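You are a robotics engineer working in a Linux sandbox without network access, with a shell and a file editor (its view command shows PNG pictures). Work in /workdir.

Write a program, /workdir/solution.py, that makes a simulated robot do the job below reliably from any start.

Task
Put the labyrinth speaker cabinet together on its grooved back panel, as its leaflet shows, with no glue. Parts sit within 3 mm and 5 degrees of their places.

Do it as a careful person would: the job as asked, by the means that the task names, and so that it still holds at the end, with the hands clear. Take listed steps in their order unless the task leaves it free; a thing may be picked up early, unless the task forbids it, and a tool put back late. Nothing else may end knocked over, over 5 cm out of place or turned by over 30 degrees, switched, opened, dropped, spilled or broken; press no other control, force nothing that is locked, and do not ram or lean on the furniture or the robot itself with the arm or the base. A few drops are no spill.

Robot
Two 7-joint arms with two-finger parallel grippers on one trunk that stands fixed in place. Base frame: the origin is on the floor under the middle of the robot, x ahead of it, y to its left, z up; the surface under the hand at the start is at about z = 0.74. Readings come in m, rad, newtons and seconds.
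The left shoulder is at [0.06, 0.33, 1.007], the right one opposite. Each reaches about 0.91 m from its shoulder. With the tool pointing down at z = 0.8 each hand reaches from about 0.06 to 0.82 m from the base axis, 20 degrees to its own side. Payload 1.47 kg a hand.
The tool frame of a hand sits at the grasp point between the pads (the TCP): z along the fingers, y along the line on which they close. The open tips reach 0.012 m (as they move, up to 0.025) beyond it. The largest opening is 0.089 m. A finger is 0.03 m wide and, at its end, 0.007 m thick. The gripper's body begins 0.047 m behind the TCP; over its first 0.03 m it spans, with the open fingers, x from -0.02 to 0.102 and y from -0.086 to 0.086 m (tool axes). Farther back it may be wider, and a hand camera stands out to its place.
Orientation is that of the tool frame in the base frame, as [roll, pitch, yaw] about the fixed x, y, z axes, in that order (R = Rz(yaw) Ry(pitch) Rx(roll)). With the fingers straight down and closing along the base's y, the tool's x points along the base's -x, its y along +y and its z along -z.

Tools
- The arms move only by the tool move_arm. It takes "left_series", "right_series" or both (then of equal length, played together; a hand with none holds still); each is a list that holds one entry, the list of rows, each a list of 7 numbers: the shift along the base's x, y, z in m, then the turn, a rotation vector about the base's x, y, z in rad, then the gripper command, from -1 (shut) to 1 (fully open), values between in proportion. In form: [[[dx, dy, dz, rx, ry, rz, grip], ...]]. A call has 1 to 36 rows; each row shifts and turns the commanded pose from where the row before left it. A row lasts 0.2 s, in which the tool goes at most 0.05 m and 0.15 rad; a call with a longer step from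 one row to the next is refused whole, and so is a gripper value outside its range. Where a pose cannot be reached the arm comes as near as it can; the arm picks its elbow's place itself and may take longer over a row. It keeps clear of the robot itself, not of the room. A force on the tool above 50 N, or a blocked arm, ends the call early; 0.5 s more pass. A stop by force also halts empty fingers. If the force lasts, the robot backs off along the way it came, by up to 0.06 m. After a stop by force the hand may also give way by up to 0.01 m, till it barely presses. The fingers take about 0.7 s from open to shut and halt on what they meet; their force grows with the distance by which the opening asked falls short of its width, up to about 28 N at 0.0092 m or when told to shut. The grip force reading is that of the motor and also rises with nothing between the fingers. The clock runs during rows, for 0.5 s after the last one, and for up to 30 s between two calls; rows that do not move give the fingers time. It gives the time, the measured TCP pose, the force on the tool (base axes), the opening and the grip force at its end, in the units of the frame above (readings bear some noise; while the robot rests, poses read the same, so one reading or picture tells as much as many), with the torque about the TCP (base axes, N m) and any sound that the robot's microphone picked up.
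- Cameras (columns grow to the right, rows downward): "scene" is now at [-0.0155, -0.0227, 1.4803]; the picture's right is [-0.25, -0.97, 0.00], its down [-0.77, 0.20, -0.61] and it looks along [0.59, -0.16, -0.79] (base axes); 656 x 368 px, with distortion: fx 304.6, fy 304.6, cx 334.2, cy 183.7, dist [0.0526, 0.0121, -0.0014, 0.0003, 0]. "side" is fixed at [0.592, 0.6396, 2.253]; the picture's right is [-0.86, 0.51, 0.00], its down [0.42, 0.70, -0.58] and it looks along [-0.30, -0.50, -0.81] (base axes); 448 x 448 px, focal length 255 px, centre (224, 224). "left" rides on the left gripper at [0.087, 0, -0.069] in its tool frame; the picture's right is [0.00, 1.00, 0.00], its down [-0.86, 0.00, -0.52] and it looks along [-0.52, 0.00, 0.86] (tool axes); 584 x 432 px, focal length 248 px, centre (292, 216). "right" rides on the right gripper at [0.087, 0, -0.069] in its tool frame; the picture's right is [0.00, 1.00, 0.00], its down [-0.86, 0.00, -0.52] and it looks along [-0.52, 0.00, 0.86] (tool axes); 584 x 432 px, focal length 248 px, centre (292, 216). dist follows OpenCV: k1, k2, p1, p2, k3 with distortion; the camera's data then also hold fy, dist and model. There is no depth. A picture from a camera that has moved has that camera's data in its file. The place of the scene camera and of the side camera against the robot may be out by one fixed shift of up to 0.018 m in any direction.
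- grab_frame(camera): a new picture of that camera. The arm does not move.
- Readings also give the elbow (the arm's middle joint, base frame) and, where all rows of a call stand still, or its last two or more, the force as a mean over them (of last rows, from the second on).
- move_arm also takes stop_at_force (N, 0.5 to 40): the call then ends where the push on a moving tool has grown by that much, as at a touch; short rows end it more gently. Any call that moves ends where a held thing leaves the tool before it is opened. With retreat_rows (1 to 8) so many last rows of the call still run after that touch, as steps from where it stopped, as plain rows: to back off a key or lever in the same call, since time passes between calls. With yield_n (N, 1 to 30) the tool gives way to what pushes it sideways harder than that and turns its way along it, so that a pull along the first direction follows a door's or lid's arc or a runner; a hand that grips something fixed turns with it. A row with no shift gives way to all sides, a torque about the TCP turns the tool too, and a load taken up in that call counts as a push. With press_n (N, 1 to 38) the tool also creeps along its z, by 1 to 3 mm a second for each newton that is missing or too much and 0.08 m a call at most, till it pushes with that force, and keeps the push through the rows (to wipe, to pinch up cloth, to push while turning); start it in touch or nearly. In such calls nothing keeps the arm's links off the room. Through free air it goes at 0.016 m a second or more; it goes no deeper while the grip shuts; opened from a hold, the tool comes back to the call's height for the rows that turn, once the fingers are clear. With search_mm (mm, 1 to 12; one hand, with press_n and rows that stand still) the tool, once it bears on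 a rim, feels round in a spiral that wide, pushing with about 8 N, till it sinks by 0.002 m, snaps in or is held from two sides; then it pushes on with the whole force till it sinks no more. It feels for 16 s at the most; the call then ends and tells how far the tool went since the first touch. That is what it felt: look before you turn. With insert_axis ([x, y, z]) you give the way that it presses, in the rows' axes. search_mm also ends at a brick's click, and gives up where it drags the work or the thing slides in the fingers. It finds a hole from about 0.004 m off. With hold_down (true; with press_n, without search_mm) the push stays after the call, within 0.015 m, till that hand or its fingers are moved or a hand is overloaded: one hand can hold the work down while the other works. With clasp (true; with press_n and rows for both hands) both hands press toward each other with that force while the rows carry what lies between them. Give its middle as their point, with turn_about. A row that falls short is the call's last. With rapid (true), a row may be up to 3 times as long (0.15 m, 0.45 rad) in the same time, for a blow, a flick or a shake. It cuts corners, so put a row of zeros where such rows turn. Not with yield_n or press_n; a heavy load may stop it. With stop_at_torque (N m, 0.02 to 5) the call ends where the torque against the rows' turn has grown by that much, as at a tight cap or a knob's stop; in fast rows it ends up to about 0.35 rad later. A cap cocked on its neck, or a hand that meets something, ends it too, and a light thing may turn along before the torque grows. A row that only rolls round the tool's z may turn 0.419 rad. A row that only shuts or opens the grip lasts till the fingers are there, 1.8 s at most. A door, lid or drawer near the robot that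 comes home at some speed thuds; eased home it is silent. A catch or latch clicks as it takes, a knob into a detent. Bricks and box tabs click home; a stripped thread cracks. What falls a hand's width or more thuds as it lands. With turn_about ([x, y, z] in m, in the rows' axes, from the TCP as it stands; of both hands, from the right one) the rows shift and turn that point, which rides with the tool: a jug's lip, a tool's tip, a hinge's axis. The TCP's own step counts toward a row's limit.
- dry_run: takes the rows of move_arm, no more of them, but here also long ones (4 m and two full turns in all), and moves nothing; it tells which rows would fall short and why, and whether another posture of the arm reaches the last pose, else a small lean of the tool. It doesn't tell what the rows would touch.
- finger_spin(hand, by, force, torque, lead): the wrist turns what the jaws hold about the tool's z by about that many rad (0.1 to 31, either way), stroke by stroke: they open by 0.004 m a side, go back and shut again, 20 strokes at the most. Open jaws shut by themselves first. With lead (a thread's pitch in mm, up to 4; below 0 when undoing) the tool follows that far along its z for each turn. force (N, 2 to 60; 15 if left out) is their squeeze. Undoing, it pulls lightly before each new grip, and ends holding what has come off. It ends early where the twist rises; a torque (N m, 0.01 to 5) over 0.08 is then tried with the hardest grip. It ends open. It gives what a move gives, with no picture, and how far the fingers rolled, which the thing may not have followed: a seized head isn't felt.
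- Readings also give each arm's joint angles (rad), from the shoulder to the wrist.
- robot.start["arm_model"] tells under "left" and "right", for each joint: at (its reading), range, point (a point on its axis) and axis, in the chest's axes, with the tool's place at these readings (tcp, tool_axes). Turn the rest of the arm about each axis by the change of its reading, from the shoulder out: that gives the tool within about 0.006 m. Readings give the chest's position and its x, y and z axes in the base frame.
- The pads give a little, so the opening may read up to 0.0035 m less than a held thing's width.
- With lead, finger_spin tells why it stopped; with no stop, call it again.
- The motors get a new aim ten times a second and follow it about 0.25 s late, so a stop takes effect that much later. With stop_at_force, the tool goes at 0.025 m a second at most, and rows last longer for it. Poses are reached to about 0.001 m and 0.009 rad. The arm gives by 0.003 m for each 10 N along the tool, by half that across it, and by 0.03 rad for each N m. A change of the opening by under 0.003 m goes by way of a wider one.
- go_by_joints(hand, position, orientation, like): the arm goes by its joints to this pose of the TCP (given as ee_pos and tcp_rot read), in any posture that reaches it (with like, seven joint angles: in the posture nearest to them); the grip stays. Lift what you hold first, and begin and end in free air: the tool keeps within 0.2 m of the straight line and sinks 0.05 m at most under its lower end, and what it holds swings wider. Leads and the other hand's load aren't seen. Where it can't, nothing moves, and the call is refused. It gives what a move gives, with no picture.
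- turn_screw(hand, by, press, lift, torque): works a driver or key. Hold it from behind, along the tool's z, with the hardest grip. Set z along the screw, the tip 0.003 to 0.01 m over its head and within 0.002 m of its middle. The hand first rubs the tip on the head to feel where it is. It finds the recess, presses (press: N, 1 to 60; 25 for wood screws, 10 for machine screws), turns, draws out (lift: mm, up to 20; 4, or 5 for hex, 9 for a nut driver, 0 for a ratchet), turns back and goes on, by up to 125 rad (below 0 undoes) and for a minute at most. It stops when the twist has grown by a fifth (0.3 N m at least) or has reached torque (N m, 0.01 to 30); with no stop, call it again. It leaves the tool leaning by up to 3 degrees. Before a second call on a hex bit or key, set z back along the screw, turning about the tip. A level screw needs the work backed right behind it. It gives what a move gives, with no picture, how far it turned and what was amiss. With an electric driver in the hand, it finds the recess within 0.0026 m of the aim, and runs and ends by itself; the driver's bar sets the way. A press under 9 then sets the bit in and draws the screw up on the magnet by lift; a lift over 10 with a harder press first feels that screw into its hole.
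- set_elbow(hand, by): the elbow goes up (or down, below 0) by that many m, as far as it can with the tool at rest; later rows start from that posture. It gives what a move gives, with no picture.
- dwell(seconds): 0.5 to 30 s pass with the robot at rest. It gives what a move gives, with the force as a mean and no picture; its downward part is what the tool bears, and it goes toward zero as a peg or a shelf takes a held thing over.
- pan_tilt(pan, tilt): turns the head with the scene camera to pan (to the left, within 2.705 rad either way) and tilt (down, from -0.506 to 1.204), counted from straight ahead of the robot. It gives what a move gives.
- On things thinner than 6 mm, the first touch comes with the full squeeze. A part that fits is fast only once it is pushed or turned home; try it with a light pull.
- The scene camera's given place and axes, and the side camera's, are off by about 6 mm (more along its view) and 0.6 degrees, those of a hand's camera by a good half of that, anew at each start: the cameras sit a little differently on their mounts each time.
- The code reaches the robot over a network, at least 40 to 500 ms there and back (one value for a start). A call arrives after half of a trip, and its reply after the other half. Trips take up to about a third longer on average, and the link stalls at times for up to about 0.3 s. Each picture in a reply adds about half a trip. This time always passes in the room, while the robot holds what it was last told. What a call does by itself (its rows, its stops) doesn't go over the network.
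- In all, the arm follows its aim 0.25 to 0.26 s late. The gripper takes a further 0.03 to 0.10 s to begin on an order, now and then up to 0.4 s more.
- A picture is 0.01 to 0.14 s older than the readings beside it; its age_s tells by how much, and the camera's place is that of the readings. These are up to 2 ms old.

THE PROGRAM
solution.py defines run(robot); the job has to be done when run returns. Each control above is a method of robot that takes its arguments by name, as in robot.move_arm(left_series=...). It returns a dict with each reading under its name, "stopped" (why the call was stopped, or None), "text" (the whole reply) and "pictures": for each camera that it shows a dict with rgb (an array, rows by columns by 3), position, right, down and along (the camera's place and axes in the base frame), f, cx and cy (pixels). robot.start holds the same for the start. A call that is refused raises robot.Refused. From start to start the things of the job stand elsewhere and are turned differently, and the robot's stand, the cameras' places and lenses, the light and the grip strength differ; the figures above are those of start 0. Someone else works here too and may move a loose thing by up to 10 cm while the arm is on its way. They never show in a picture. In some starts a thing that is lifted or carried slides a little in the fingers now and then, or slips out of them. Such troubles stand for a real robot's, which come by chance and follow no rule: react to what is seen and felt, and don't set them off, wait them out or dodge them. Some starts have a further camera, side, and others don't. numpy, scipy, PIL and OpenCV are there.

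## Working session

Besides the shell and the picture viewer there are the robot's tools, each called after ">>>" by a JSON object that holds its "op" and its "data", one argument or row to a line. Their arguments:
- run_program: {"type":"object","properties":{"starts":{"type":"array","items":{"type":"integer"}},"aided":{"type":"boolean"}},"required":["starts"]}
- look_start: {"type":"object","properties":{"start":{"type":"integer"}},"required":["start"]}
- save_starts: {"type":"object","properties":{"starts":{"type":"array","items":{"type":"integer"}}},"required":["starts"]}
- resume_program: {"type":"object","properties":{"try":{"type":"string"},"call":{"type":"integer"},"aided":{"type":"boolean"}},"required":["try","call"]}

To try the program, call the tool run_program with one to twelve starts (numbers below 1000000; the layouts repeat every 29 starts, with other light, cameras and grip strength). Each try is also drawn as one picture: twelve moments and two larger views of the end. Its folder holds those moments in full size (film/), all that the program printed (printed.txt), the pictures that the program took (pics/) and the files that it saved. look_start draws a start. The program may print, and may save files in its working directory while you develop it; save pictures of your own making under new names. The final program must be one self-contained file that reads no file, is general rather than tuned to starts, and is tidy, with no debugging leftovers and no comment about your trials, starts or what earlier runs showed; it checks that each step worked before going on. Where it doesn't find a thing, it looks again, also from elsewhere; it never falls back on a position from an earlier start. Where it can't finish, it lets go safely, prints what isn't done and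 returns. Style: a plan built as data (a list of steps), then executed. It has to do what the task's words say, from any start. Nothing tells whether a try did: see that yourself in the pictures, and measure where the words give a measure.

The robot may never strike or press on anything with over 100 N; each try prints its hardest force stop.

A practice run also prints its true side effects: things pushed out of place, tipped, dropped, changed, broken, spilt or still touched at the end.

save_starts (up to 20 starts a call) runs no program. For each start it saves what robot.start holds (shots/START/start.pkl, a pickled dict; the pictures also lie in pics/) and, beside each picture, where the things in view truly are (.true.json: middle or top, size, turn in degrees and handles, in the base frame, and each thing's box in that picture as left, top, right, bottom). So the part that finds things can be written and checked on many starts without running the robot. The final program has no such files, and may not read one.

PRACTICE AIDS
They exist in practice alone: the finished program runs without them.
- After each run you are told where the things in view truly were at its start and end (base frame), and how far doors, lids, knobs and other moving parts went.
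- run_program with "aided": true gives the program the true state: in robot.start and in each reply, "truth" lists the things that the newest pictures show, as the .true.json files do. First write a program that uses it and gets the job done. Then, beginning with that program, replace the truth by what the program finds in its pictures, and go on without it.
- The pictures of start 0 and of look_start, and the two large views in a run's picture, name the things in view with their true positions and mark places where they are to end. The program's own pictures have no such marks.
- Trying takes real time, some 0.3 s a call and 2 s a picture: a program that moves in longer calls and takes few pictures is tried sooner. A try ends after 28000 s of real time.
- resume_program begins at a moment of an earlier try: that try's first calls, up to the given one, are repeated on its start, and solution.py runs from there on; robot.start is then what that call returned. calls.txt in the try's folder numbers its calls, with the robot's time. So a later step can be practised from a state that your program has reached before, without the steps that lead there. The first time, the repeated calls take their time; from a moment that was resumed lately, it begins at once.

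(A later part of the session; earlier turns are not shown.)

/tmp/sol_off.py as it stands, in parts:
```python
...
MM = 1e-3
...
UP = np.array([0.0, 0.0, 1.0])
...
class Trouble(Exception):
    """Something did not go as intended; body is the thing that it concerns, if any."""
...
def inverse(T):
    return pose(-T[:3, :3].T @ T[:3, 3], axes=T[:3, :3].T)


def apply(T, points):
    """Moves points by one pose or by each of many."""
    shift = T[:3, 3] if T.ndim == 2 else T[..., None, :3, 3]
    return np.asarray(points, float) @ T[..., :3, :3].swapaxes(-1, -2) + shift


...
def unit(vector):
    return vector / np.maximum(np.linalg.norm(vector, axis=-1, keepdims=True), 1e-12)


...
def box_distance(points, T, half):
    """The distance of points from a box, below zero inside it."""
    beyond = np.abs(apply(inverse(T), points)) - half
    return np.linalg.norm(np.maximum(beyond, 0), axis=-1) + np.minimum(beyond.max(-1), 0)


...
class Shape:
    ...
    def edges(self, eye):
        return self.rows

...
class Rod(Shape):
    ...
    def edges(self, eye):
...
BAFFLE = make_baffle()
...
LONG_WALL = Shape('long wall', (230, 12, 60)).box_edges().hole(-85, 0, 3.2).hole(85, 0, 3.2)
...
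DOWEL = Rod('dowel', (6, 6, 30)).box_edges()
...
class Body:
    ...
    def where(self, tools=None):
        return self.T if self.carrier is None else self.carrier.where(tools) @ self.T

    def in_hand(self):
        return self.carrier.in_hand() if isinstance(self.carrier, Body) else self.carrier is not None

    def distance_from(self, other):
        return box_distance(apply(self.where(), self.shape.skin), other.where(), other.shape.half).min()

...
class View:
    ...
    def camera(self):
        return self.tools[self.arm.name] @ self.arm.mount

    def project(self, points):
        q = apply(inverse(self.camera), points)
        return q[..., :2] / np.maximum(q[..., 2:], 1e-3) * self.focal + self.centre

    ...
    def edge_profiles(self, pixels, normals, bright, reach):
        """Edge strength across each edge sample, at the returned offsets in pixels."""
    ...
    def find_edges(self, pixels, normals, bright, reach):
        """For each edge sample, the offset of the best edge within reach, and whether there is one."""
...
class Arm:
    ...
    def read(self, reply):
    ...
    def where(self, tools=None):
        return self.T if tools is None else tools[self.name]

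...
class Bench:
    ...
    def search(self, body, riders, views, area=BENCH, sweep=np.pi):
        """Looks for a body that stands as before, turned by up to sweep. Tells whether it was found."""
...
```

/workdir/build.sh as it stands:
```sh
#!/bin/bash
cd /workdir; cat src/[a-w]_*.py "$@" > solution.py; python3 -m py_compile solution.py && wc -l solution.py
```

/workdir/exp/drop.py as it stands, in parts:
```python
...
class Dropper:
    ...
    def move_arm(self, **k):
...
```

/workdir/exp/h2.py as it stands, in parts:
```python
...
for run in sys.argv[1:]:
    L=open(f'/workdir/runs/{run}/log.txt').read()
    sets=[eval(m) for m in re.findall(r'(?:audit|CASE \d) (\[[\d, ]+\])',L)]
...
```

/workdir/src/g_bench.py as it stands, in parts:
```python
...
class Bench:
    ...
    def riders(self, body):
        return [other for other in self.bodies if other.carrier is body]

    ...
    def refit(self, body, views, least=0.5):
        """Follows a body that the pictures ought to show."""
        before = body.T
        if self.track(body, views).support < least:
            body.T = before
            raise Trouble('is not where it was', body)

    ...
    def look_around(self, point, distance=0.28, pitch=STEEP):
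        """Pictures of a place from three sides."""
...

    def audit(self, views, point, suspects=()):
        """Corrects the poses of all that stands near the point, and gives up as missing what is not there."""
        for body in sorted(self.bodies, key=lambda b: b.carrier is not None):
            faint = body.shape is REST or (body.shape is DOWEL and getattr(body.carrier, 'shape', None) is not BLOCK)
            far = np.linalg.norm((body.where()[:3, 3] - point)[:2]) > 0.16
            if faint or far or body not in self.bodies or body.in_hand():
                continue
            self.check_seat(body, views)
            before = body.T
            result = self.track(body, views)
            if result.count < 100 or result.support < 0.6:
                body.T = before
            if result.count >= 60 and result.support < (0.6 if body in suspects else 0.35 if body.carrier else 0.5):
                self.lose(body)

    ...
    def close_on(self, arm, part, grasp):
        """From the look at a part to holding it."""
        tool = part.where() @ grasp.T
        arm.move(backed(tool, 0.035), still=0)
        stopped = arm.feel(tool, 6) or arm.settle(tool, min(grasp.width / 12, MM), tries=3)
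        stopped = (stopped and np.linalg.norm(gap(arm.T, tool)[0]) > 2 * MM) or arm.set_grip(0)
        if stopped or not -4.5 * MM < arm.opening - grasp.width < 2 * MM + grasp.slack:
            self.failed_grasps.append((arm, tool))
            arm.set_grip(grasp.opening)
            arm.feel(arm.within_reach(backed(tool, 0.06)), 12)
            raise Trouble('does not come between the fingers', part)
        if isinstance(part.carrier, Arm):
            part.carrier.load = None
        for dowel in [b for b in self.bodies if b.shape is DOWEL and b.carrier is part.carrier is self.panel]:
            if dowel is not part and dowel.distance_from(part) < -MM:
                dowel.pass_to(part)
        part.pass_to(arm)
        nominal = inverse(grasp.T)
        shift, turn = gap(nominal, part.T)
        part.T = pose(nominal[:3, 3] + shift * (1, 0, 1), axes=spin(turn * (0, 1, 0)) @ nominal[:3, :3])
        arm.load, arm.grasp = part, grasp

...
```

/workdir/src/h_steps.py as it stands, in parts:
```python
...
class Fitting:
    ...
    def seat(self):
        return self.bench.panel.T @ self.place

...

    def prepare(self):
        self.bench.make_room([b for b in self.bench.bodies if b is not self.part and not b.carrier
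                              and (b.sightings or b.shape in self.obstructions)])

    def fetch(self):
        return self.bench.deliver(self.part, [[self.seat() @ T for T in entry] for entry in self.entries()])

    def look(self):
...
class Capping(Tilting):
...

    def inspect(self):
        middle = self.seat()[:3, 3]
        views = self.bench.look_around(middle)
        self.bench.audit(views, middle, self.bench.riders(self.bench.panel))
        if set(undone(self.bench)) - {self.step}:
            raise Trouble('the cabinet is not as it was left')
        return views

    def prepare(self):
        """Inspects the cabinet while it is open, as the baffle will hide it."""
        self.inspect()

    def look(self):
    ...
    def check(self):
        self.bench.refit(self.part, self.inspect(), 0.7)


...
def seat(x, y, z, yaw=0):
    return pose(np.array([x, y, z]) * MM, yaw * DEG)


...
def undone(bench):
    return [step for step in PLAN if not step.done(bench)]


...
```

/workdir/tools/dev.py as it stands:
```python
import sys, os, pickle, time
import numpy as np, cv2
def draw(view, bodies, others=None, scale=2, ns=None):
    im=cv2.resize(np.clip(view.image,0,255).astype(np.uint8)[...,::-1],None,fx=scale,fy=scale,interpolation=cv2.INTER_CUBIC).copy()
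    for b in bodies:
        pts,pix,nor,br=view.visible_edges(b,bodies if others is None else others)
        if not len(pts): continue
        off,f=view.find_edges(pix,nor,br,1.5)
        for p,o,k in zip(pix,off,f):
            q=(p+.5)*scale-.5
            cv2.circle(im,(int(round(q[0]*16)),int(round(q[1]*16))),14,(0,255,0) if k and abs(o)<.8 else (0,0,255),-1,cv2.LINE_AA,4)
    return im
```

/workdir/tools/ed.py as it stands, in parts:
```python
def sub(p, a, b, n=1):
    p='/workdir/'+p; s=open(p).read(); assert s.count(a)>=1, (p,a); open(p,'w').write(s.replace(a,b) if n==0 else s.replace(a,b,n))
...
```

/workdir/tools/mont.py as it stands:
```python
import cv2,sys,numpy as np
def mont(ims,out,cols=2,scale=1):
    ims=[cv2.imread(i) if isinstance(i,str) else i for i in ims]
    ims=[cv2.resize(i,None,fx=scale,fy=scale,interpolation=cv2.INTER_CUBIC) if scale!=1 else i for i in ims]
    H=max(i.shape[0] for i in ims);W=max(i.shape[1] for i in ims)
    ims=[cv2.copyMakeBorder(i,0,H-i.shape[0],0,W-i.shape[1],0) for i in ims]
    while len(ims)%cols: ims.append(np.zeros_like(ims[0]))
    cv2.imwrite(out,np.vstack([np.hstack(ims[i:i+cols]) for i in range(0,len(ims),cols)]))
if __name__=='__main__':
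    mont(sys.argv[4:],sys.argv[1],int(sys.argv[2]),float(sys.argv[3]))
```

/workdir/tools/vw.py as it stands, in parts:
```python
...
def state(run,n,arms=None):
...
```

```bash
cd /workdir && cp solution.py exp/clean_0700.py && cp -r src exp/src_0700 && ./build.sh exp/trace.py && cat tools/ev.sh tools/lr.sh; cat tools/vw.py; cat tools/zoom.py
```

```text
2464 solution.py
#!/bin/bash
# ev.sh run from to [width] : events between two call numbers
grep -E "STEP|DROPPED|RECOVER|LOSE|FALLEN|DIG|ASIDE|DRAG|GIVEUP|sighted|hand over|set down|Error|REFUSED" /workdir/runs/$1/log.txt | sed -E 's/ +/ /g; s/ [0-9]+s [0-9]+r\]/]/; s/\[ /[/g; s/-0\. /0 /g; s/-0\.\]/0]/g; s/from \[[^]]*\] \[[^]]*\] //; s/RECOVER //' | awk -v a=${2:-0} -v b=${3:-99999} '{n=substr($1,2)+0} n<a||n>b{next} /STEP/{s=$0;next} /LOSE/&&last~/Astray/{next} {if(s&&substr(s,index(s,"STEP"))!=p){print s;p=substr(s,index(s,"STEP"))};s="";print;last=$0}' | cut -c1-${4:-190}
#!/bin/bash
# lr.sh run from to [width] : log lines between two call numbers
awk -v a=$2 -v b=$3 '{n=substr($0,2,4)+0} n>=a&&n<=b' /workdir/runs/$1/log.txt | sed -E 's/ +/ /g; s/ [0-9]+s +[0-9]+r\]/]/; s/\[ /[/g; s/-?0\. /0 /g; s/-?0\.\]/0]/g' | cut -c1-${4:-170} | head -${5:-40}
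"""vw.py run n1 n2 ... : overlays of logged views (state of the next view, i.e. after the fits)"""
import sys, os; sys.path.insert(0,'/workdir/tools')
from off import *
SHAPES = {s.name: s for s in (PANEL, BAFFLE, DIVIDER, SHORT_WALL, LONG_WALL, DAMPER, DOWEL, BLOCK, RACK, REST)}
def state(run,n,arms=None):
    d=pickle.load(open(f'/workdir/runs/{run}/v/{n:03d}.pkl','rb'))
    arms=arms or [fake('left'),fake('right')]
    for a in arms:
        e=d['arms'][a.name]; a.mount,a.cast,a.grip,a.T,a.opening=e['mount'],e['cast'],e['grip'],e['T'],e['opening']; a.load=None
    B=[Body(SHAPES[k],T) for k,T,_ in d['bodies']]
    for x,(_,_,c) in zip(B,d['bodies']): x.carrier=None if c is None else arms[c=='right'] if isinstance(c,str) else B[c]
    arm=arms[d['arm']=='right']; C=d['tools'][arm.name]@CAMERA_MOUNT
    p=dict(rgb=cv2.imread(f'/workdir/runs/{run}/v/{n:03d}.png')[...,::-1],f=d['f'],cx=d['centre'][0]+.5,cy=d['centre'][1]+.5,right=C[:3,0],down=C[:3,1],along=C[:3,2])
    v=View(arm,p,arms); v.n=n
    return v,B,arms
if __name__=='__main__':
    ims=[]; run=None
    for a in sys.argv[1:]:
        if 'start' in a: run=a; continue
        raw=a.endswith('r'); v,B,_=state(run,int(a.rstrip('r')))
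        ims.append(draw(v,[] if raw else B,scale=1.5 if len(sys.argv)<7 else 1.1))
    mont(ims,'/workdir/view/m0.png',2 if len(sys.argv)<7 else 3)


def bench_of(run, name=None):
    path = sorted(glob.glob(f'/workdir/runs/{run}/state_*.pkl'))[-1] if name is None else f'/workdir/runs/{run}/{name}'
    d=pickle.load(open(path,'rb')); b=Bench.__new__(Bench); b.arms=[fake('left'),fake('right')]
    for a in b.arms:
        e=d['arms'][a.name]; a.mount,a.cast,a.grip,a.T,a.opening,a.joints=e['mount'],e['cast'],e['grip'],e['T'],e['opening'],e['joints']; a.load=None; a.aim=a.T
    b.bodies=[Body(SHAPES[k],T) for k,T,_ in d['bodies']]
    for x,(_,_,c) in zip(b.bodies,d['bodies']): x.carrier=None if c is None else b.arms[c=='right'] if isinstance(c,str) else b.bodies[c]
    for x in b.bodies:
        if x.carrier and getattr(x.carrier,'shape',0) is PANEL: x.play=Dropping.play if x.shape is DAMPER else SEATED
    b.panel=next((x for x in b.bodies if x.shape is PANEL),None); b.searched_in_vain=False; b.missing=[]; b.failed_grasps=[]; b.false_finds=[]
    b.clutter=Clutter.__new__(Clutter); b.clutter.depth=d['clutter']
    return b
"""zoom.py run n ... : crops round the held part (or the tool point) of logged views"""
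import sys; sys.path.insert(0,'/workdir/tools')
from vw import *
ims=[]; R=45; S=5
for a in sys.argv[1:]:
    if 'start' in a: run=a; continue
    if a.startswith('R'): R=int(a[1:]); S=225/R; continue
    v,B,arms=state(run,int(a)); held=[b for b in B if isinstance(b.carrier,Arm)]
    p=held[0].where(v.tools)[:3,3] if held else apply(v.tools[v.arm.name],(0,0,.03))
    c=v.project(p); M=np.array([[S,0,S*(R-c[0])],[0,S,S*(R-c[1])]])
    im=cv2.warpAffine(v.image.astype(np.uint8),M,(450,450),flags=cv2.INTER_CUBIC)[...,::-1].copy()
    for b in held:
        rows=b.shape.edges(apply(inverse(b.where(v.tools)),v.camera[:3,3]))
        for q in v.project(apply(b.where(v.tools),rows[:,:3])): cv2.circle(im,tuple(np.round(M@np.r_[q,1]).astype(int)),1,(0,255,0),-1)
    cv2.putText(im,a,(5,20),0,.7,(0,255,255),2); ims.append(im)
while len(ims)%4: ims.append(ims[0]*0)
cv2.imwrite('/workdir/view/m0.png',np.vstack([np.hstack(ims[i:i+4]) for i in range(0,len(ims),4)]))
```

>>> {"op": "run_program", "data": {
  "starts": [303],
  "aided": true
}}

```text
start 303: the program ran to its end; ended at 1240 s after 754 calls; force stops 0; side effects: none; picture: runs/043_start303/film.png
truly, at the start (base frame, m): grooved back panel middle [0.499, -0.15, 0.747], turned -53.0 degrees; long wall middle [0.708, 0.165, 0.778], turned -80.0 degrees; long wall middle [0.669, 0.158, 0.778], turned -80.0 degrees; short wall middle [0.63, 0.151, 0.778], turned -80.0 degrees; short wall middle [0.59, 0.144, 0.778], turned -80.0 degrees; walnut divider middle [0.551, 0.137, 0.778], turned -80.0 degrees; walnut divider middle [0.511, 0.13, 0.778], turned -80.0 degrees; walnut divider middle [0.472, 0.122, 0.778], turned -80.0 degrees; foam damper middle [0.704, -0.058, 0.763], turned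 -25.0 degrees; foam damper middle [0.775, 0.163, 0.763], turned 175.0 degrees; short dowel middle [0.72, -0.244, 0.764], turned -84.0 degrees; short dowel middle [0.724, -0.28, 0.764], turned -84.0 degrees; short dowel middle [0.728, -0.315, 0.764], turned -84.0 degrees; short dowel middle [0.732, -0.351, 0.764], turned -84.0 degrees; bamboo baffle middle [0.543, -0.473, 0.774], turned -76.0 degrees; yellow capacitor middle [0.36, -0.805, 0.75], turned -6.0 degrees
truly, at the end (base frame, m): grooved back panel middle [0.498, -0.148, 0.747], turned -53.0 degrees; long wall middle [0.553, -0.106, 0.779], turned -53.0 degrees; long wall middle [0.443, -0.19, 0.779], turned -53.0 degrees; short wall middle [0.563, -0.236, 0.779], turned 37.0 degrees; short wall middle [0.431, -0.062, 0.779], turned 37.0 degrees; walnut divider middle [0.521, -0.209, 0.779], turned -143.0 degrees; walnut divider middle [0.52, -0.147, 0.779], turned -143.0 degrees; walnut divider middle [0.46, -0.129, 0.779], turned -143.0 degrees; foam damper middle [0.49, -0.139, 0.778], turned -53.0 degrees; foam damper middle [0.52, -0.179, 0.778], turned 127.0 degrees; short dowel middle [0.494, -0.258, 0.808], turned -68.0 degrees; short dowel middle [0.604, -0.174, 0.808], turned 117.0 degrees; short dowel middle [0.502, -0.039, 0.808], turned 112.0 degrees; bamboo baffle middle [0.541, -0.469, 0.774], turned 0.0 degrees; black banana plug middle [0.53, 0.545, 0.746], turned -90.0 degrees; black banana plug middle [0.53, 0.505, 0.746], turned -90.0 degrees
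baffle: the cabinet is not as it was left
second long wall: the long wall is hemmed in
first dowel: the dowel is hemmed in
first dowel: the dowel is hemmed in
first dowel: the dowel is hemmed in
first dowel: the dowel is hemmed in
first dowel: the dowel is hemmed in
first dowel: the dowel is hemmed in
first dowel: the dowel is hemmed in
first dowel: the dowel is hemmed in
first dowel: the dowel is hemmed in
Cannot go on: the dowel is hemmed in
Not done: first dowel, second dowel, third dowel, fourth dowel, baffle
```

```bash
cd /workdir && n=$(grep "STEP baffle" runs/043_start303/log.txt | head -1 | cut -c2-5); echo $n; tools/lr.sh 043_start303 $((n)) $((n+75)) 260 70
```

```text
498
[498] SEATED [0.1 -0.1 -0.1] [0 0 0]
[498] STEP baffle
[507] audit [76, 77, 78] bac0.77/3642 baf0.98/515 rac0.69/468 div0.79/233 div0.78/172 div0.71/293 sho0.83/378 sho0.87/342 lon0.97/505 lon0.94/475 dow0.93/401 dow0.66/87 dow0.78/87 dow0.92/87 dow0.59/87 dam0.81/118 dam0.75/131
[507] pick baffle right at [542.6 -472.3 774. ] [0 0 -76.4] grasp [109.4 0 7.9] [180 0 90] spare 0.159 wrist -0.59
[510] fit baffle v[79] r5 sup 0.98/331 moved [0.4 -0.8 0 ] [0 0 0] -> [542.9 -473.1 774. ] [0 0 -76.4]
[514] holds 20.8 F [0 -0.2 0.1] q [-0.5 0.6 0 1.8 0 0.7 -0.7]
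[515] move enter 0 value 0.3
[518] hold baffle v[80] moved [-0.3 -0.1 0 ] [0.4 0.3 0.1] sup 0.91
[522] hold baffle v[81] moved [0.1 0 0 ] [0 0 0] sup 0.91
[529] move_arm right {'press_n': 4} [1.7 0.2 19.4] [0.3 9.8 0.1] F [0.7 -0.6 1.7] op 20.8 [] 
[530] move_arm right {'press_n': 4} [-0.6 0.1 3.5] [0.1 1.9 -0.1] F [-0.2 0 0.8] op 20.8 [] 
[531] move_arm right {'press_n': 4} [-0.7 -0.1 1.4] [-0.2 0.8 0 ] F [-0.6 -0.2 1.4] op 20.8 [] 
[532] move_arm right {'press_n': 9} [-0.4 0.4 1.2] [-0.2 0.7 0 ] F [-2. 0.1 5.8] op 20.8 [] 
[532] leave [-0.4 0.4 1.2] [-0.2 0.7 0 ] q [0 0.4 0.2 2. -0.1 0.8 -0.4]
[544] POSTURE long wall v[82, 83, 84] [0.2 69.1 31.4] [0 0.1 0 ] -> [0.1 72.5 31.2] [-8. 0 0]
[544] audit [82, 83, 84] bac0.95/1458 baf0.98/1248 baf0.43/196 rac0.74/479 lon0.74/78 dow0.92/413 dow0.97/33 dow0.70/33 dow0.82/33 dow0.70/33
[544] RECOVER Trouble the cabinet is not as it was left
[544] STEP second long wall
[544] RECOVER Blocked the long wall is hemmed in
[544] DIG [('baffle', [498.0, -147.0, 815.0])]
[544] ASIDE baffle
[544] pick baffle right at [497.6 -147.4 815.4] [-0.1 0.1 -52.8] grasp [109.4 0 7.9] [180 0 90] spare 0.207 wrist -0.36
[547] fit back panel v[85] r5 sup 0.78/398 moved [0.1 -0.3 0 ] [0 0 0.1] -> [497.6 -147.6 747.5] [0 0 -52.7]
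[547] fit baffle v[85] r5 sup 0.99/297 moved [0 0 -0.1] [0 0 0] 
[552] holds 20.6 F [0.1 -0.1 0.1] q [-0.2 0.4 0.4 2. -0.2 0.8 -0.3]
[553] move enter 0 value 0.0
[556] hold baffle v[86] moved [0.6 -0.1 0.7] [0.2 0.3 0.1] sup 0.97
[558] move_arm right {'stop_at_force': 3} [283.2 -226.8 -2.9] [0.2 0.6 52.5] F [0.2 -0.1 -2.3] op 20.6 ['stopped in row 6 (right hand): the force on the tool changed by as muc'] 
[561] ASIDE long wall
[561] pick long wall left at [552.5 -105.8 779. ] [0 0 -52.7] grasp [26. 0 29.2] [180 0 180] spare 0.091 wrist -0.1
[565] go_by_joints left {} [537.6 -83.4 980.4] [179.8 0.1 -52.9] F [0.3 0.3 1.4] op 29.6 [] [0.7 0.6 0 1.2 0 1.4 -0.2]
[567] fit back panel v[87] r5 sup 0.82/893 moved [-0.1 -0.9 0 ] [0 0 -0.1] -> [497.5 -148.4 747.5] [0 0 -52.8]
[567] fit long wall v[87] r5 sup 0.91/164 moved [-0.2 0.2 0 ] [0 -0.1 0 ] 
[572] holds 12.2 F [-0.1 -0.3 -0.1] q [0.7 0.7 0 1.5 0 0.9 -0.2]
[573] move enter 0 value 0.0
```

```bash
cd /workdir && tools/lr.sh 043_start303 573 650 200 60
```

```text
[573] move enter 0 value 0.0
[576] hold long wall v[88] moved [-1.8 -0.1 6. ] [0 -3.8 0 ] sup 0.97
[578] move_arm left {'stop_at_force': 3} [-343.1 171.4 -9.8] [-0.2 -0.1 52.9] F [0.2 -0.8 -0.2] op 12.2 ['stopped in row 6 (left hand): the force on the tool changed by as much'] 
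[581] STEP second long wall
[581] pick long wall left at [481.3 270.2 770 ] [0 0 0] grasp [26. 0 29.2] [180 0 180] spare 0.323 wrist 0.25
[584] fit long wall v[89] r5 sup 0.98/162 moved [0.9 0 0 ] [0 0 0.2] -> [482.3 270.2 770 ] [0 0 -179.8]
[589] holds 12.0 F [-0.2 0.1 0.1] q [0.4 0.1 -0.2 2.5 0 0.6 0.1]
[590] move enter 0 value 0.0
[593] hold long wall v[90] moved [-0.1 -0.2 0 ] [-0.1 0 -0.1] sup 0.97
[593] fit back panel v[90] r5 sup 0.87/730 moved [0.4 0.2 0 ] [0 0 0.1] -> [497.8 -148.3 747.5] [0 0 -52.7]
[597] hold long wall v[91] moved [0.4 0 0 ] [0 -0.2 0 ] sup 0.92
[597] fit back panel v[91] r5 sup 0.75/602 moved [-0.1 0 0 ] [0 0 0] -> [497.7 -148.2 747.5] [0 0 -52.7]
[597] fit back panel v[91] r14 sup 0.75/602 moved [-0.1 0 0 ] [0 0 0] -> [497.7 -148.2 747.5] [0 0 -52.7]
[597] fit back panel v[91] r8 sup 0.29/597 moved [3.3 1.6 0 ] [0 0 -0.4] -> [511.1 -146.7 747.5] [0 0 -53.1]
[597] fit back panel v[91] r8 sup 0.50/580 moved [2.5 0.3 0 ] [0 0 0] -> [507.4 -140.9 747.5] [0 0 -52.7]
[597] fit back panel v[91] r8 sup 0.33/605 moved [-2.4 -0.9 0 ] [0 0 -0.1] -> [495.5 -139.2 747.5] [0 0 -52.7]
[597] fit back panel v[91] r8 sup 0.47/614 moved [1.7 -0.3 0 ] [0 0 0] -> [492.4 -141.5 747.5] [0 0 -52.6]
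[597] fit back panel v[91] r8 sup 0.25/630 moved [1.7 1.6 0 ] [0 0 0.2] -> [489.6 -146.6 747.5] [0 0 -52.4]
[597] fit back panel v[91] r8 sup 0.42/641 moved [-3.1 -0.5 0 ] [0 0 0] -> [487.7 -155.8 747.5] [0 0 -52.7]
[597] fit back panel v[91] r8 sup 0.43/626 moved [5. 2.9 0 ] [0 0 -0.1] -> [502.9 -155.4 747.5] [0 0 -52.8]
[597] fit back panel v[91] r8 sup 0.43/626 moved [-2.1 0 0 ] [0 0 -0.1] -> [502.9 -155.4 747.5] [0 0 -52.8]
[605] move_arm left {'stop_at_force': 1.5} [0.3 5. 8.3] [-11.7 0.8 -0.1] F [1.1 0.1 -1.2] op 12.0 ['stopped in row 3 (left hand): the force on the tool changed by as much'] 
[606] move_arm left {'press_n': 4} [0.2 0.9 -0.1] [-0.4 -0.2 0 ] F [-1. 0 3.2] op 12.0 [] 
[607] move_arm left {'press_n': 9} [0.5 0.8 -0.1] [-0.2 -0.3 0 ] F [-1.7 1. 7.4] op 12.0 [] 
[607] leave [0.5 0.8 -0.1] [-0.2 -0.3 0 ] q [0.7 0.7 0 1.5 0 0.9 -0.2]
[614] fit back panel v[92, 93] r5 sup 0.83/1692 moved [0.2 0.2 0 ] [0 0 -0.1] -> [497.9 -148. 747.5] [0 0 -52.8]
[614] fit long wall v[92, 93] r5 sup 0.94/316 moved [-0.1 0.2 0 ] [0 0 0] 
[614] SEATED [-0.1 0.2 0 ] [0 0 0]
[614] STEP first dowel
[614] RECOVER Blocked the dowel is hemmed in
[614] DIG [('baffle', [544.0, -468.0, 774.0])]
[614] ASIDE baffle
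[614] pick baffle right at [543.7 -468.5 774. ] [0 0 0] grasp [109.4 0 7.9] [180 0 90] spare 0.116 wrist -1.7
[619] fit baffle v[94] r5 sup 0.97/306 moved [0.3 -0.5 0 ] [0 0 -0.1] -> [544. -468.9 774. ] [0 0 -0.1]
[623] holds 21.0 F [0.4 0 -0.1] q [-0.4 0.7 0.2 1.6 -0.2 0.8 -1.7]
[624] move enter 20 value 0.0
[627] hold baffle v[95] moved [0.3 -0.1 0 ] [0.5 -0.5 0 ] sup 0.89
[629] move_arm right {'stop_at_force': 3} [-161.1 218.4 -40.6] [0.2 1. -97.2] F [-1. 0.3 -2.2] op 21.0 ['stopped in row 6 (right hand): the force on the tool changed by as muc'] 
[632] ASIDE dowel
[632] RECOVER Blocked the dowel is hemmed in
[632] DIG [('baffle', [468.0, 138.0, 766.0])]
[632] ASIDE baffle
[632] pick baffle right at [468.2 138.3 766. ] [0 0 -150] grasp [109.4 0 7.9] [180 0 90] spare 0.206 wrist 2.07
[635] fit baffle v[96] r5 sup 0.85/322 moved [0.3 0 0 ] [0 0 0] -> [468.4 138.4 766. ] [0 0 -150]
[639] holds 20.9 F [0.1 0 0.1] q [0.4 0.5 0.5 2. -0.4 0.7 2.2]
[640] move enter 0 value 0.0
[643] hold baffle v[97] moved [0.7 -0.1 0 ] [0.1 -0.1 0.1] sup 0.93
[645] move_arm right {'stop_at_force': 3} [364.3 -91.3 -32.8] [0.1 0.9 53. ] F [0.1 -0.8 -2.8] op 20.9 ['stopped in row 6 (right hand): the force on the tool changed by as muc'] 
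[648] ASIDE dowel
[648] RECOVER Blocked the dowel is hemmed in
[648] DIG [('baffle', [539.0, -467.0, 774.0])]
[648] ASIDE baffle
[648] pick baffle right at [539.1 -467.4 774. ] [0 0 0] grasp [109.4 0 7.9] [180 0 90] spare 0.12 wrist -1.7
```

```bash
cd /workdir && cat tools/ed.py && python - <<'E'
import sys; sys.path.insert(0,'tools')
from ed import *
sub('src/g_bench.py','''            if dowel is not part and dowel.distance_from(part) < -MM:''','''            if part.shape is LONG_WALL and dowel.distance_from(part) < -MM:''')
sub('src/g_bench.py','''        """Corrects the poses of all that stands near the point, and gives up as missing what is not there."""
        for body in sorted(self.bodies, key=lambda b: b.carrier is not None):
''','''        """Corrects the poses of all that shows near the point, and gives up as missing what is not there."""
        for body in sorted(self.bodies, key=lambda b: b.carrier is not None):
''')
sub('src/g_bench.py','''            if faint or far or body not in self.bodies or body.in_hand():
                continue''','''            if faint or far or body not in self.bodies or body.in_hand() or self.under_baffle(body):
                continue''')
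sub('src/g_bench.py','''    def audit(self, views, point, suspects=()):''','''    def under_baffle(self, body):
        """Whether the body is a part of the cabinet that the baffle covers."""
        return body.carrier is self.panel and any(
            b.shape is BAFFLE and b is not body and box_distance(apply(self.panel.T, UP * 0.07), b.where(), BAFFLE.half)
            < 0.02 for b in self.bodies)

    def audit(self, views, point, suspects=()):''')
sub('src/h_steps.py','''    def inspect(self):
        middle = self.seat()[:3, 3]
        views = self.bench.look_around(middle)
        self.bench.audit(views, middle, self.bench.riders(self.bench.panel))
        if set(undone(self.bench)) - {self.step}:
            raise Trouble('the cabinet is not as it was left')
        return views

    def prepare(self):
        """Inspects the cabinet while it is open, as the baffle will hide it."""
        self.inspect()
''','''    def prepare(self):
        """Inspects the cabinet while it is open, as the baffle will hide it."""
        middle = self.seat()[:3, 3]
        self.bench.audit(self.bench.look_around(middle), middle, self.bench.riders(self.bench.panel))
        if set(undone(self.bench)) - {self.step}:
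            raise Trouble('the cabinet is not as it was left')
''')
sub('src/h_steps.py','''        self.bench.refit(self.part, self.inspect(), 0.7)
''','''        views = self.bench.look_around(self.seat()[:3, 3])
        self.bench.refit(self.bench.panel, views)
        self.bench.refit(self.part, views, 0.7)
''')
E
./build.sh; tools/lr.sh 041_start222 690 772 210 70
```

```text
def sub(p, a, b, n=1):
    p='/workdir/'+p; s=open(p).read(); assert s.count(a)>=1, (p,a); open(p,'w').write(s.replace(a,b) if n==0 else s.replace(a,b,n))
def between(p, a, b, new):
    p='/workdir/'+p; s=open(p).read(); i=s.index(a); j=s.index(b,i) if b else len(s); open(p,'w').write(s[:i]+new+s[j:])
2264 solution.py
[691] move enter 1 value 0.1
[696] fit back panel v[118] r5 sup 0.90/670 moved [0.1 0 0 ] [0 0 0] -> [418.4 -51.8 747.5] [0 0 177.1]
[696] fit dowel hole v[118] r4 sup 0.64/44 moved [0 0.3 0 ] [0 0 0] 
[700] fit back panel v[119] r5 sup 0.90/628 moved [0 -0.2 0 ] [0 0 0] -> [418.3 -52. 747.5] [0 0 177.]
[700] fit dowel hole v[119] r4 sup 0.75/40 moved [0.6 0.2 0 ] [0 0 0] 
[701] dowel in hand [0 0 27.2] [180 0 180] hole [0.6 0.2]
[707] move_arm right {'stop_at_force': 1.5} [-2.4 -0.7 15.5] [0.4 -16. 0.1] F [-0.3 0.4 0 ] op 5.5 ['stopped in row 3 (right hand): the force on the tool changed by as muc'] 
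[708] move_arm right {'press_n': 4} [-0.5 -0.4 15.4] [0 0.1 0 ] F [-0.7 0.2 4.3] op 5.5 [] 
[711] fit back panel v[120] r5 sup 0.87/632 moved [0.1 0.1 0 ] [0 0 0] -> [418.4 -51.9 747.5] [0 0 177.1]
[711] fit dowel hole v[120] r4 sup 0.67/42 moved [-0.1 0.2 0 ] [0 0 0] 
[712] dowel in hand [0 0 27.2] [180 0 180] hole [-0.1 0.2]
[718] move_arm right {'stop_at_force': 1.5} [-1.9 -0.2 15.2] [0.1 -16.4 -0.1] F [0.4 0.3 0.4] op 5.5 ['stopped in row 3 (right hand): the force on the tool changed by as muc'] 
[719] move_arm right {'press_n': 4} [-0.8 -0.5 15.2] [-0.2 0.1 0 ] F [-0.5 -0.5 4.2] op 5.5 [] 
[722] fit back panel v[121] r5 sup 0.90/616 moved [0.1 -0.3 0 ] [0 0 0] -> [418.5 -52.2 747.5] [0 0 177.1]
[722] fit dowel hole v[121] r4 sup 0.60/40 moved [-0.2 0.2 0 ] [0 0 0] 
[723] dowel in hand [0 0 27.2] [180 0 180] hole [-0.2 0.2]
[729] move_arm right {'stop_at_force': 1.5} [-4.4 -0.9 14.3] [0.3 -16.1 0 ] F [-0.2 -0.4 0.5] op 5.5 ['stopped in row 3 (right hand): the force on the tool changed by as muc'] 
[730] move_arm right {'press_n': 4} [-1.8 -0.9 15.2] [-0.3 0.3 -0.1] F [0.5 -0.5 3.9] op 5.5 [] 
[733] fit back panel v[122] r5 sup 0.90/613 moved [0 0.2 0 ] [0 0 0] -> [418.5 -51.9 747.5] [0 0 177.]
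[733] fit dowel hole v[122] r4 sup 0.65/40 moved [-0.1 0.3 0 ] [0 0 0] 
[734] dowel in hand [0 0 27.2] [180 0 180] hole [-0.1 0.3]
[740] move_arm right {'stop_at_force': 1.5} [-1.9 -0.1 13.6] [0.1 -16.1 -0.1] F [0.7 -0.5 0 ] op 5.5 ['stopped in row 3 (right hand): the force on the tool changed by as muc'] 
[741] move_arm right {'press_n': 4} [-0.2 -1.1 14.6] [0.1 0.1 0.1] F [0.9 -0.3 4. ] op 5.5 [] 
[744] fit back panel v[123] r5 sup 0.90/616 moved [-0.1 0.2 0 ] [0 0 0] -> [418.3 -51.7 747.5] [0 0 177.]
[744] fit dowel hole v[123] r4 sup 0.62/40 moved [0 0.2 0 ] [0 0 0] 
[745] dowel in hand [0 0 27.2] [-180 0 -180] hole [0 0.2]
[752] move_arm right {'press_n': 4} [-1.5 0.5 13.7] [0 -0.2 0.3] F [0 -0.4 4.1] op 5.5 [] 
[755] fit back panel v[124] r5 sup 0.91/586 moved [0.2 0 0 ] [0 0 0] -> [418.6 -51.8 747.5] [0 0 177.]
[755] fit dowel hole v[124] r4 sup 0.65/40 moved [0 -0.1 0 ] [0 0 0] 
[756] dowel in hand [0 0 27.2] [-180 0 -180] hole [0 -0.1]
[761] move_arm right {'stop_at_force': 1.5} [-2.3 -0.2 11.4] [0.1 -15.7 0 ] F [0.3 -0.3 0.5] op 5.5 ['stopped in row 3 (right hand): the force on the tool changed by as muc'] 
[762] move_arm right {'press_n': 4} [-2. -1.9 13. ] [-0.3 0 0.2] F [0.4 -0.4 3.9] op 5.5 [] 
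[763] move_arm right {'press_n': 9} [-2.4 -2.5 12.1] [-0.3 0.1 0.2] F [1.1 -0.9 8.3] op 5.5 [] 
[763] leave [-2.4 -2.5 12.1] [-0.3 0.1 0.2] q [2.5 0.8 -1.8 2.6 0.9 1. 0 ]
[770] RECOVER Astray the dowel is not in its hole
[770] LOSE dowel [330.1 -116.1 808. ] [0 0 177.]
[772] go_by_joints right {} [303.1 -92.5 980.3] [179.9 -13. -41.7] F [0.3 -0.7 -0.4] op 88.8 [] [0.9 -0.4 0 2.4 -0.2 1.2 1.7]
```

```bash
cd /workdir && python tools/zoom.py 041_start222 116 117 118 119 120 121 123 124; tools/lr.sh 041_start222 672 691 210 30
```

```text
[675] holds 6.0 F [0 0.1 0.1] q [0.1 0.3 0.4 2.4 -0.2 0.5 0.7]
[676] move hand over [417.6 115.6 909.2] [45.1 0 -28.6] value 15.3
[683] hold dowel v[116, 117] moved [0.5 0 -0.3] [0 0.7 0 ] sup 0.72
[689] holds 5.5 F [0.4 0.1 0 ] q [2.8 -0.3 -1.8 2.4 1.1 -0.2 -2.9]
[691] move enter 1 value 0.1
```

View /workdir/view/m0.png

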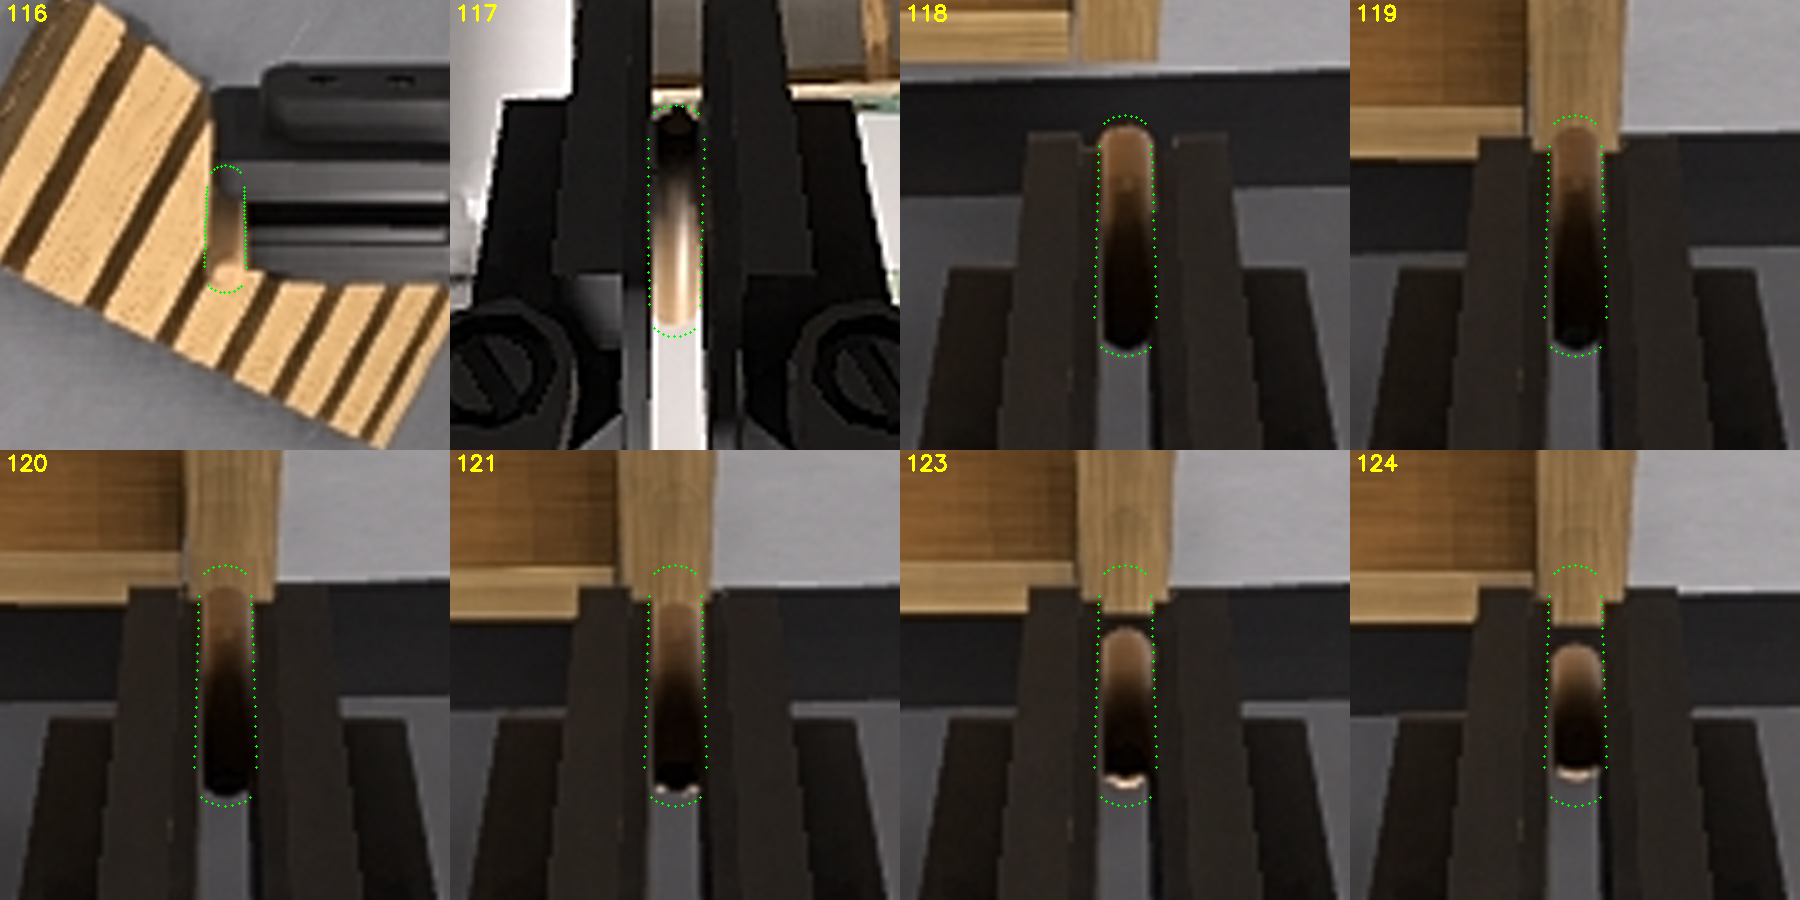

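```bash
cd /workdir && sed -n 705,710p runs/041_start222/calls.txt | cut -c1-200; grep -n "search_mm" -r exp/*.py | cut -c1-140 | head; cat > solution.py <<'E'
import numpy as np
def run(robot):
    def show(r): print(np.array(r['right_ee_pos'])*1e3, r['right_contact_force'], r['stopped'], [l[:300] for l in r['text'].split('\n') if not l.startswith(('left', 'right', 'chest', 'head'))])
    show(robot.start)
    r = robot.move_arm(right_series=[[[0,0,0,0,0,0,-1]]*3], press_n=6, search_mm=3, insert_axis=[0,0,-1]); show(r)
    robot.grab_frame(camera='right')
E
```

```text
705 1210.3 s move_arm
706 1211.3 s move_arm
707 1212.4 s move_arm
708 1217.2 s move_arm
709 1218.5 s move_arm
710 1221.7 s move_arm
exp/e3.py:30:        L.send([], still=3, press_n=8, search_mm=3); print(L.force, L.torque)
exp/trace.py:36:                opts = {a: b for a, b in k.items() if a in ('press_n', 'stop_at_force', 'search_mm')}
```

>>> {"op": "resume_program", "data": {
  "try": "041_start222",
  "call": 708,
  "aided": true
}}

```text
start 222: the program ran to its end; ended at 1234 s after 2 calls; force stops 0; side effects: lb dowel1 is still touched; picture: runs/044_start222/film.png
truly, at the start (base frame, m): grooved back panel middle [0.415, -0.051, 0.747], turned 177.0 degrees; long wall middle [0.742, 0.242, 0.778], turned -70.0 degrees; long wall middle [0.704, 0.229, 0.778], turned -70.0 degrees; short wall middle [0.667, 0.215, 0.778], turned -70.0 degrees; short wall middle [0.629, 0.202, 0.778], turned -70.0 degrees; walnut divider middle [0.592, 0.188, 0.778], turned -70.0 degrees; walnut divider middle [0.554, 0.175, 0.778], turned -70.0 degrees; walnut divider middle [0.516, 0.161, 0.778], turned -70.0 degrees; foam damper middle [0.623, 0.015, 0.763], turned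 -137.0 degrees; foam damper middle [0.7, -0.046, 0.763], turned -25.0 degrees; short dowel middle [0.705, -0.161, 0.764], turned -96.0 degrees; short dowel middle [0.701, -0.197, 0.764], turned -96.0 degrees; short dowel middle [0.698, -0.232, 0.764], turned -96.0 degrees; short dowel middle [0.694, -0.268, 0.764], turned -96.0 degrees; bamboo baffle middle [0.551, -0.354, 0.774], turned -79.0 degrees; dowel block middle [0.699, -0.215, 0.75], turned -96.0 degrees
truly, at the end (base frame, m): grooved back panel middle [0.418, -0.052, 0.747], turned 177.0 degrees; long wall middle [0.415, -0.12, 0.779], turned 177.0 degrees; long wall middle [0.422, 0.017, 0.779], turned 177.0 degrees; short wall middle [0.31, -0.046, 0.779], turned -93.0 degrees; short wall middle [0.528, -0.057, 0.779], turned -93.0 degrees; walnut divider middle [0.357, -0.03, 0.779], turned -93.0 degrees; walnut divider middle [0.406, -0.069, 0.779], turned -93.0 degrees; walnut divider middle [0.457, -0.035, 0.779], turned -93.0 degrees; foam damper middle [0.432, -0.053, 0.778], turned 177.0 degrees; foam damper middle [0.381, -0.049, 0.778], turned -3.0 degrees; short dowel middle [0.705, -0.161, 0.764], turned -96.0 degrees; short dowel middle [0.328, -0.115, 0.824], turned -168.0 degrees; short dowel middle [0.337, 0.022, 0.808], turned 177.0 degrees; short dowel middle [0.507, 0.013, 0.808], turned 177.0 degrees; bamboo baffle middle [0.551, -0.354, 0.774], turned -79.0 degrees; black banana plug middle [0.53, 0.605, 0.746], turned -90.0 degrees
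[ 329.6 -116.3  850.9] [-1.0, 0.2, 5.2] None ['time_s: 1217.2']
[ 328.1 -114.6  850.3] [-0.1, -1.4, 6.0] None ['time_s: 1234.0', 'the right tool went since the first touch: [-0.0018, 0.0015, -0.0004]']
```

```bash
cd /workdir && ./build.sh && cat tools/peg.py && cat tools/off.py | head -60 && ls runs | tail -20
```

```text
2264 solution.py
import glob,re,sys
rows=[]
for f in sorted(glob.glob('/workdir/runs/0[234]*/log.txt')):
    cur=None; handed=False
    for l in open(f):
        if 'STEP' in l or 'RECOVER' in l:
            if cur: rows.append(cur+[('REC '+l.split('RECOVER')[1].strip()[-28:]) if 'RECOVER' in l else 'ok'])
            cur=None; handed=False
        if 'move hand over' in l: handed=True
        if 'dowel in hand' in l:
            if cur is None: cur=[f.split('/')[3],int(l[1:5]),handed,0,[]]
            cur[3]+=1
        if cur and "press_n': 4" in l:
            m=re.search(r'\} \[([^]]*)\]',l); cur[4].append([float(x) for x in m.group(1).split()])
import collections
print(collections.Counter((r[2],r[3],r[5]) for r in rows))
for r in rows:
    if (r[3]>1 and 'left the fin' not in r[5]): print(r[0],r[1],r[2],r[5],[tuple(x) for x in r[4]][:4])
import sys, glob, pickle, time, types
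sys.path.insert(0,'/workdir/tools')
src=''.join(open(f).read() for f in sorted(glob.glob('/workdir/src/[a-w]_*.py')))
open('/tmp/sol_off.py','w').write(src)
sys.path.insert(0,'/tmp')
from sol_off import *
import sol_off
from dev import draw
from mont import mont
np.set_printoptions(suppress=True, precision=2, linewidth=200)
def fake(name):
    a=Arm.__new__(Arm); a.name=name; a.side=1 if name=='left' else -1; a.shoulder=np.array([.06,.33*a.side,1.007]); a.mount=CAMERA_MOUNT.copy(); a.opening=a.grip=.089
    a.T=pose((.36,.56*a.side,1.05),axes=tool_axes(90*DEG*a.side)); return a
def load(path):
    arms=[fake('left'),fake('right')]; views=[]
    for e in pickle.load(open(path,'rb')):
        for a in arms: a.T=e['T'][a.name]; a.opening=e['opening'][a.name]
        views.append(View(arms[e['arm']=='right'],e['picture'],arms))
    return arms,views
def show(name, T):
    print(name, T[:3, 3] * 1000, Rotation.from_matrix(T[:3, :3]).as_euler('xyz', degrees=True))
STARTS=[0,2,3,5,12,13,14,17,18,21,25,27]
035_start75
035_start79
036_start56
037_start79
038_start79
039_start79
040_start220
040_start224
040_start228
040_start230
041_start204
041_start210
041_start214
041_start222
042_start300
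042_start301
042_start302
042_start303
043_start303
044_start222
```

```bash
cd /workdir && cat > exp/tip.py <<'E'
import sys,re; sys.path.insert(0,'/workdir/tools')
from vw import *
from collections import defaultdict
out=[]
for run in sorted(os.listdir('runs')):
    if not re.match('0(35|40|41|43)',run): continue
    L=open(f'runs/{run}/log.txt').read().split('\n'); k=0; handed=False
    for i,l in enumerate(L):
        if 'STEP' in l or 'RECOVER' in l: k=0; handed=False
        if 'move hand over' in l: handed=True
        m=re.search(r'fit dowel hole v\[(\d+)\]',l)
        if not m: continue
        k+=1
        v,B,arms=state(run,int(m.group(1))); d=[b for b in B if isinstance(b.carrier,Arm) and b.shape is DOWEL]
        if not d: continue
        d=d[0]; T=d.where(v.tools); eye=apply(inverse(T),v.camera[:3,3]); res=[]
        rows=DOWEL.edges(eye)
        for sel in (slice(23,26),slice(52,55)):
            r=rows[sel]; p=apply(T,r[:,:3]); px=v.project(p); n=np.tile(unit(px[1]-v.project(T[:3,3])),(3,1))
            off,ok=v.find_edges(px,n,np.zeros(3,bool),10); o,s=v.edge_profiles(px,n,np.zeros(3,bool),10)
            res.append((apply(d.T,r[1,:3])[2],np.median(off),s.max(1).mean()))
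        res.sort()
        out.append((run,int(m.group(1)),k,handed,res[1][1],res[1][2],res[0][1],res[0][2],d.T[2,3]*1e3,np.degrees(np.arctan2(d.T[0,2],abs(d.T[2,2])))))
pickle.dump(out,open('exp/tip.pkl','wb'))
a=np.array([o[4:] for o in out if o[2]<=2 and not o[3]]); print(len(a)); print(np.percentile(a,[0,5,25,50,75,95,100],axis=0))
for o in out:
    if o[3] or o[2]>2 or abs(o[4]+1.2)>1 or abs(o[6]+1)>1: print(o[0][4:],*o[1:4],np.array(o[4:]).round(1))
E
python exp/tip.py 2>&1 | cut -c1-90 | awk 'NR<10 || NR%1==0' | head -150 | paste - - | column -t -s$'\t'
```

```text
bash: column: command not found
```

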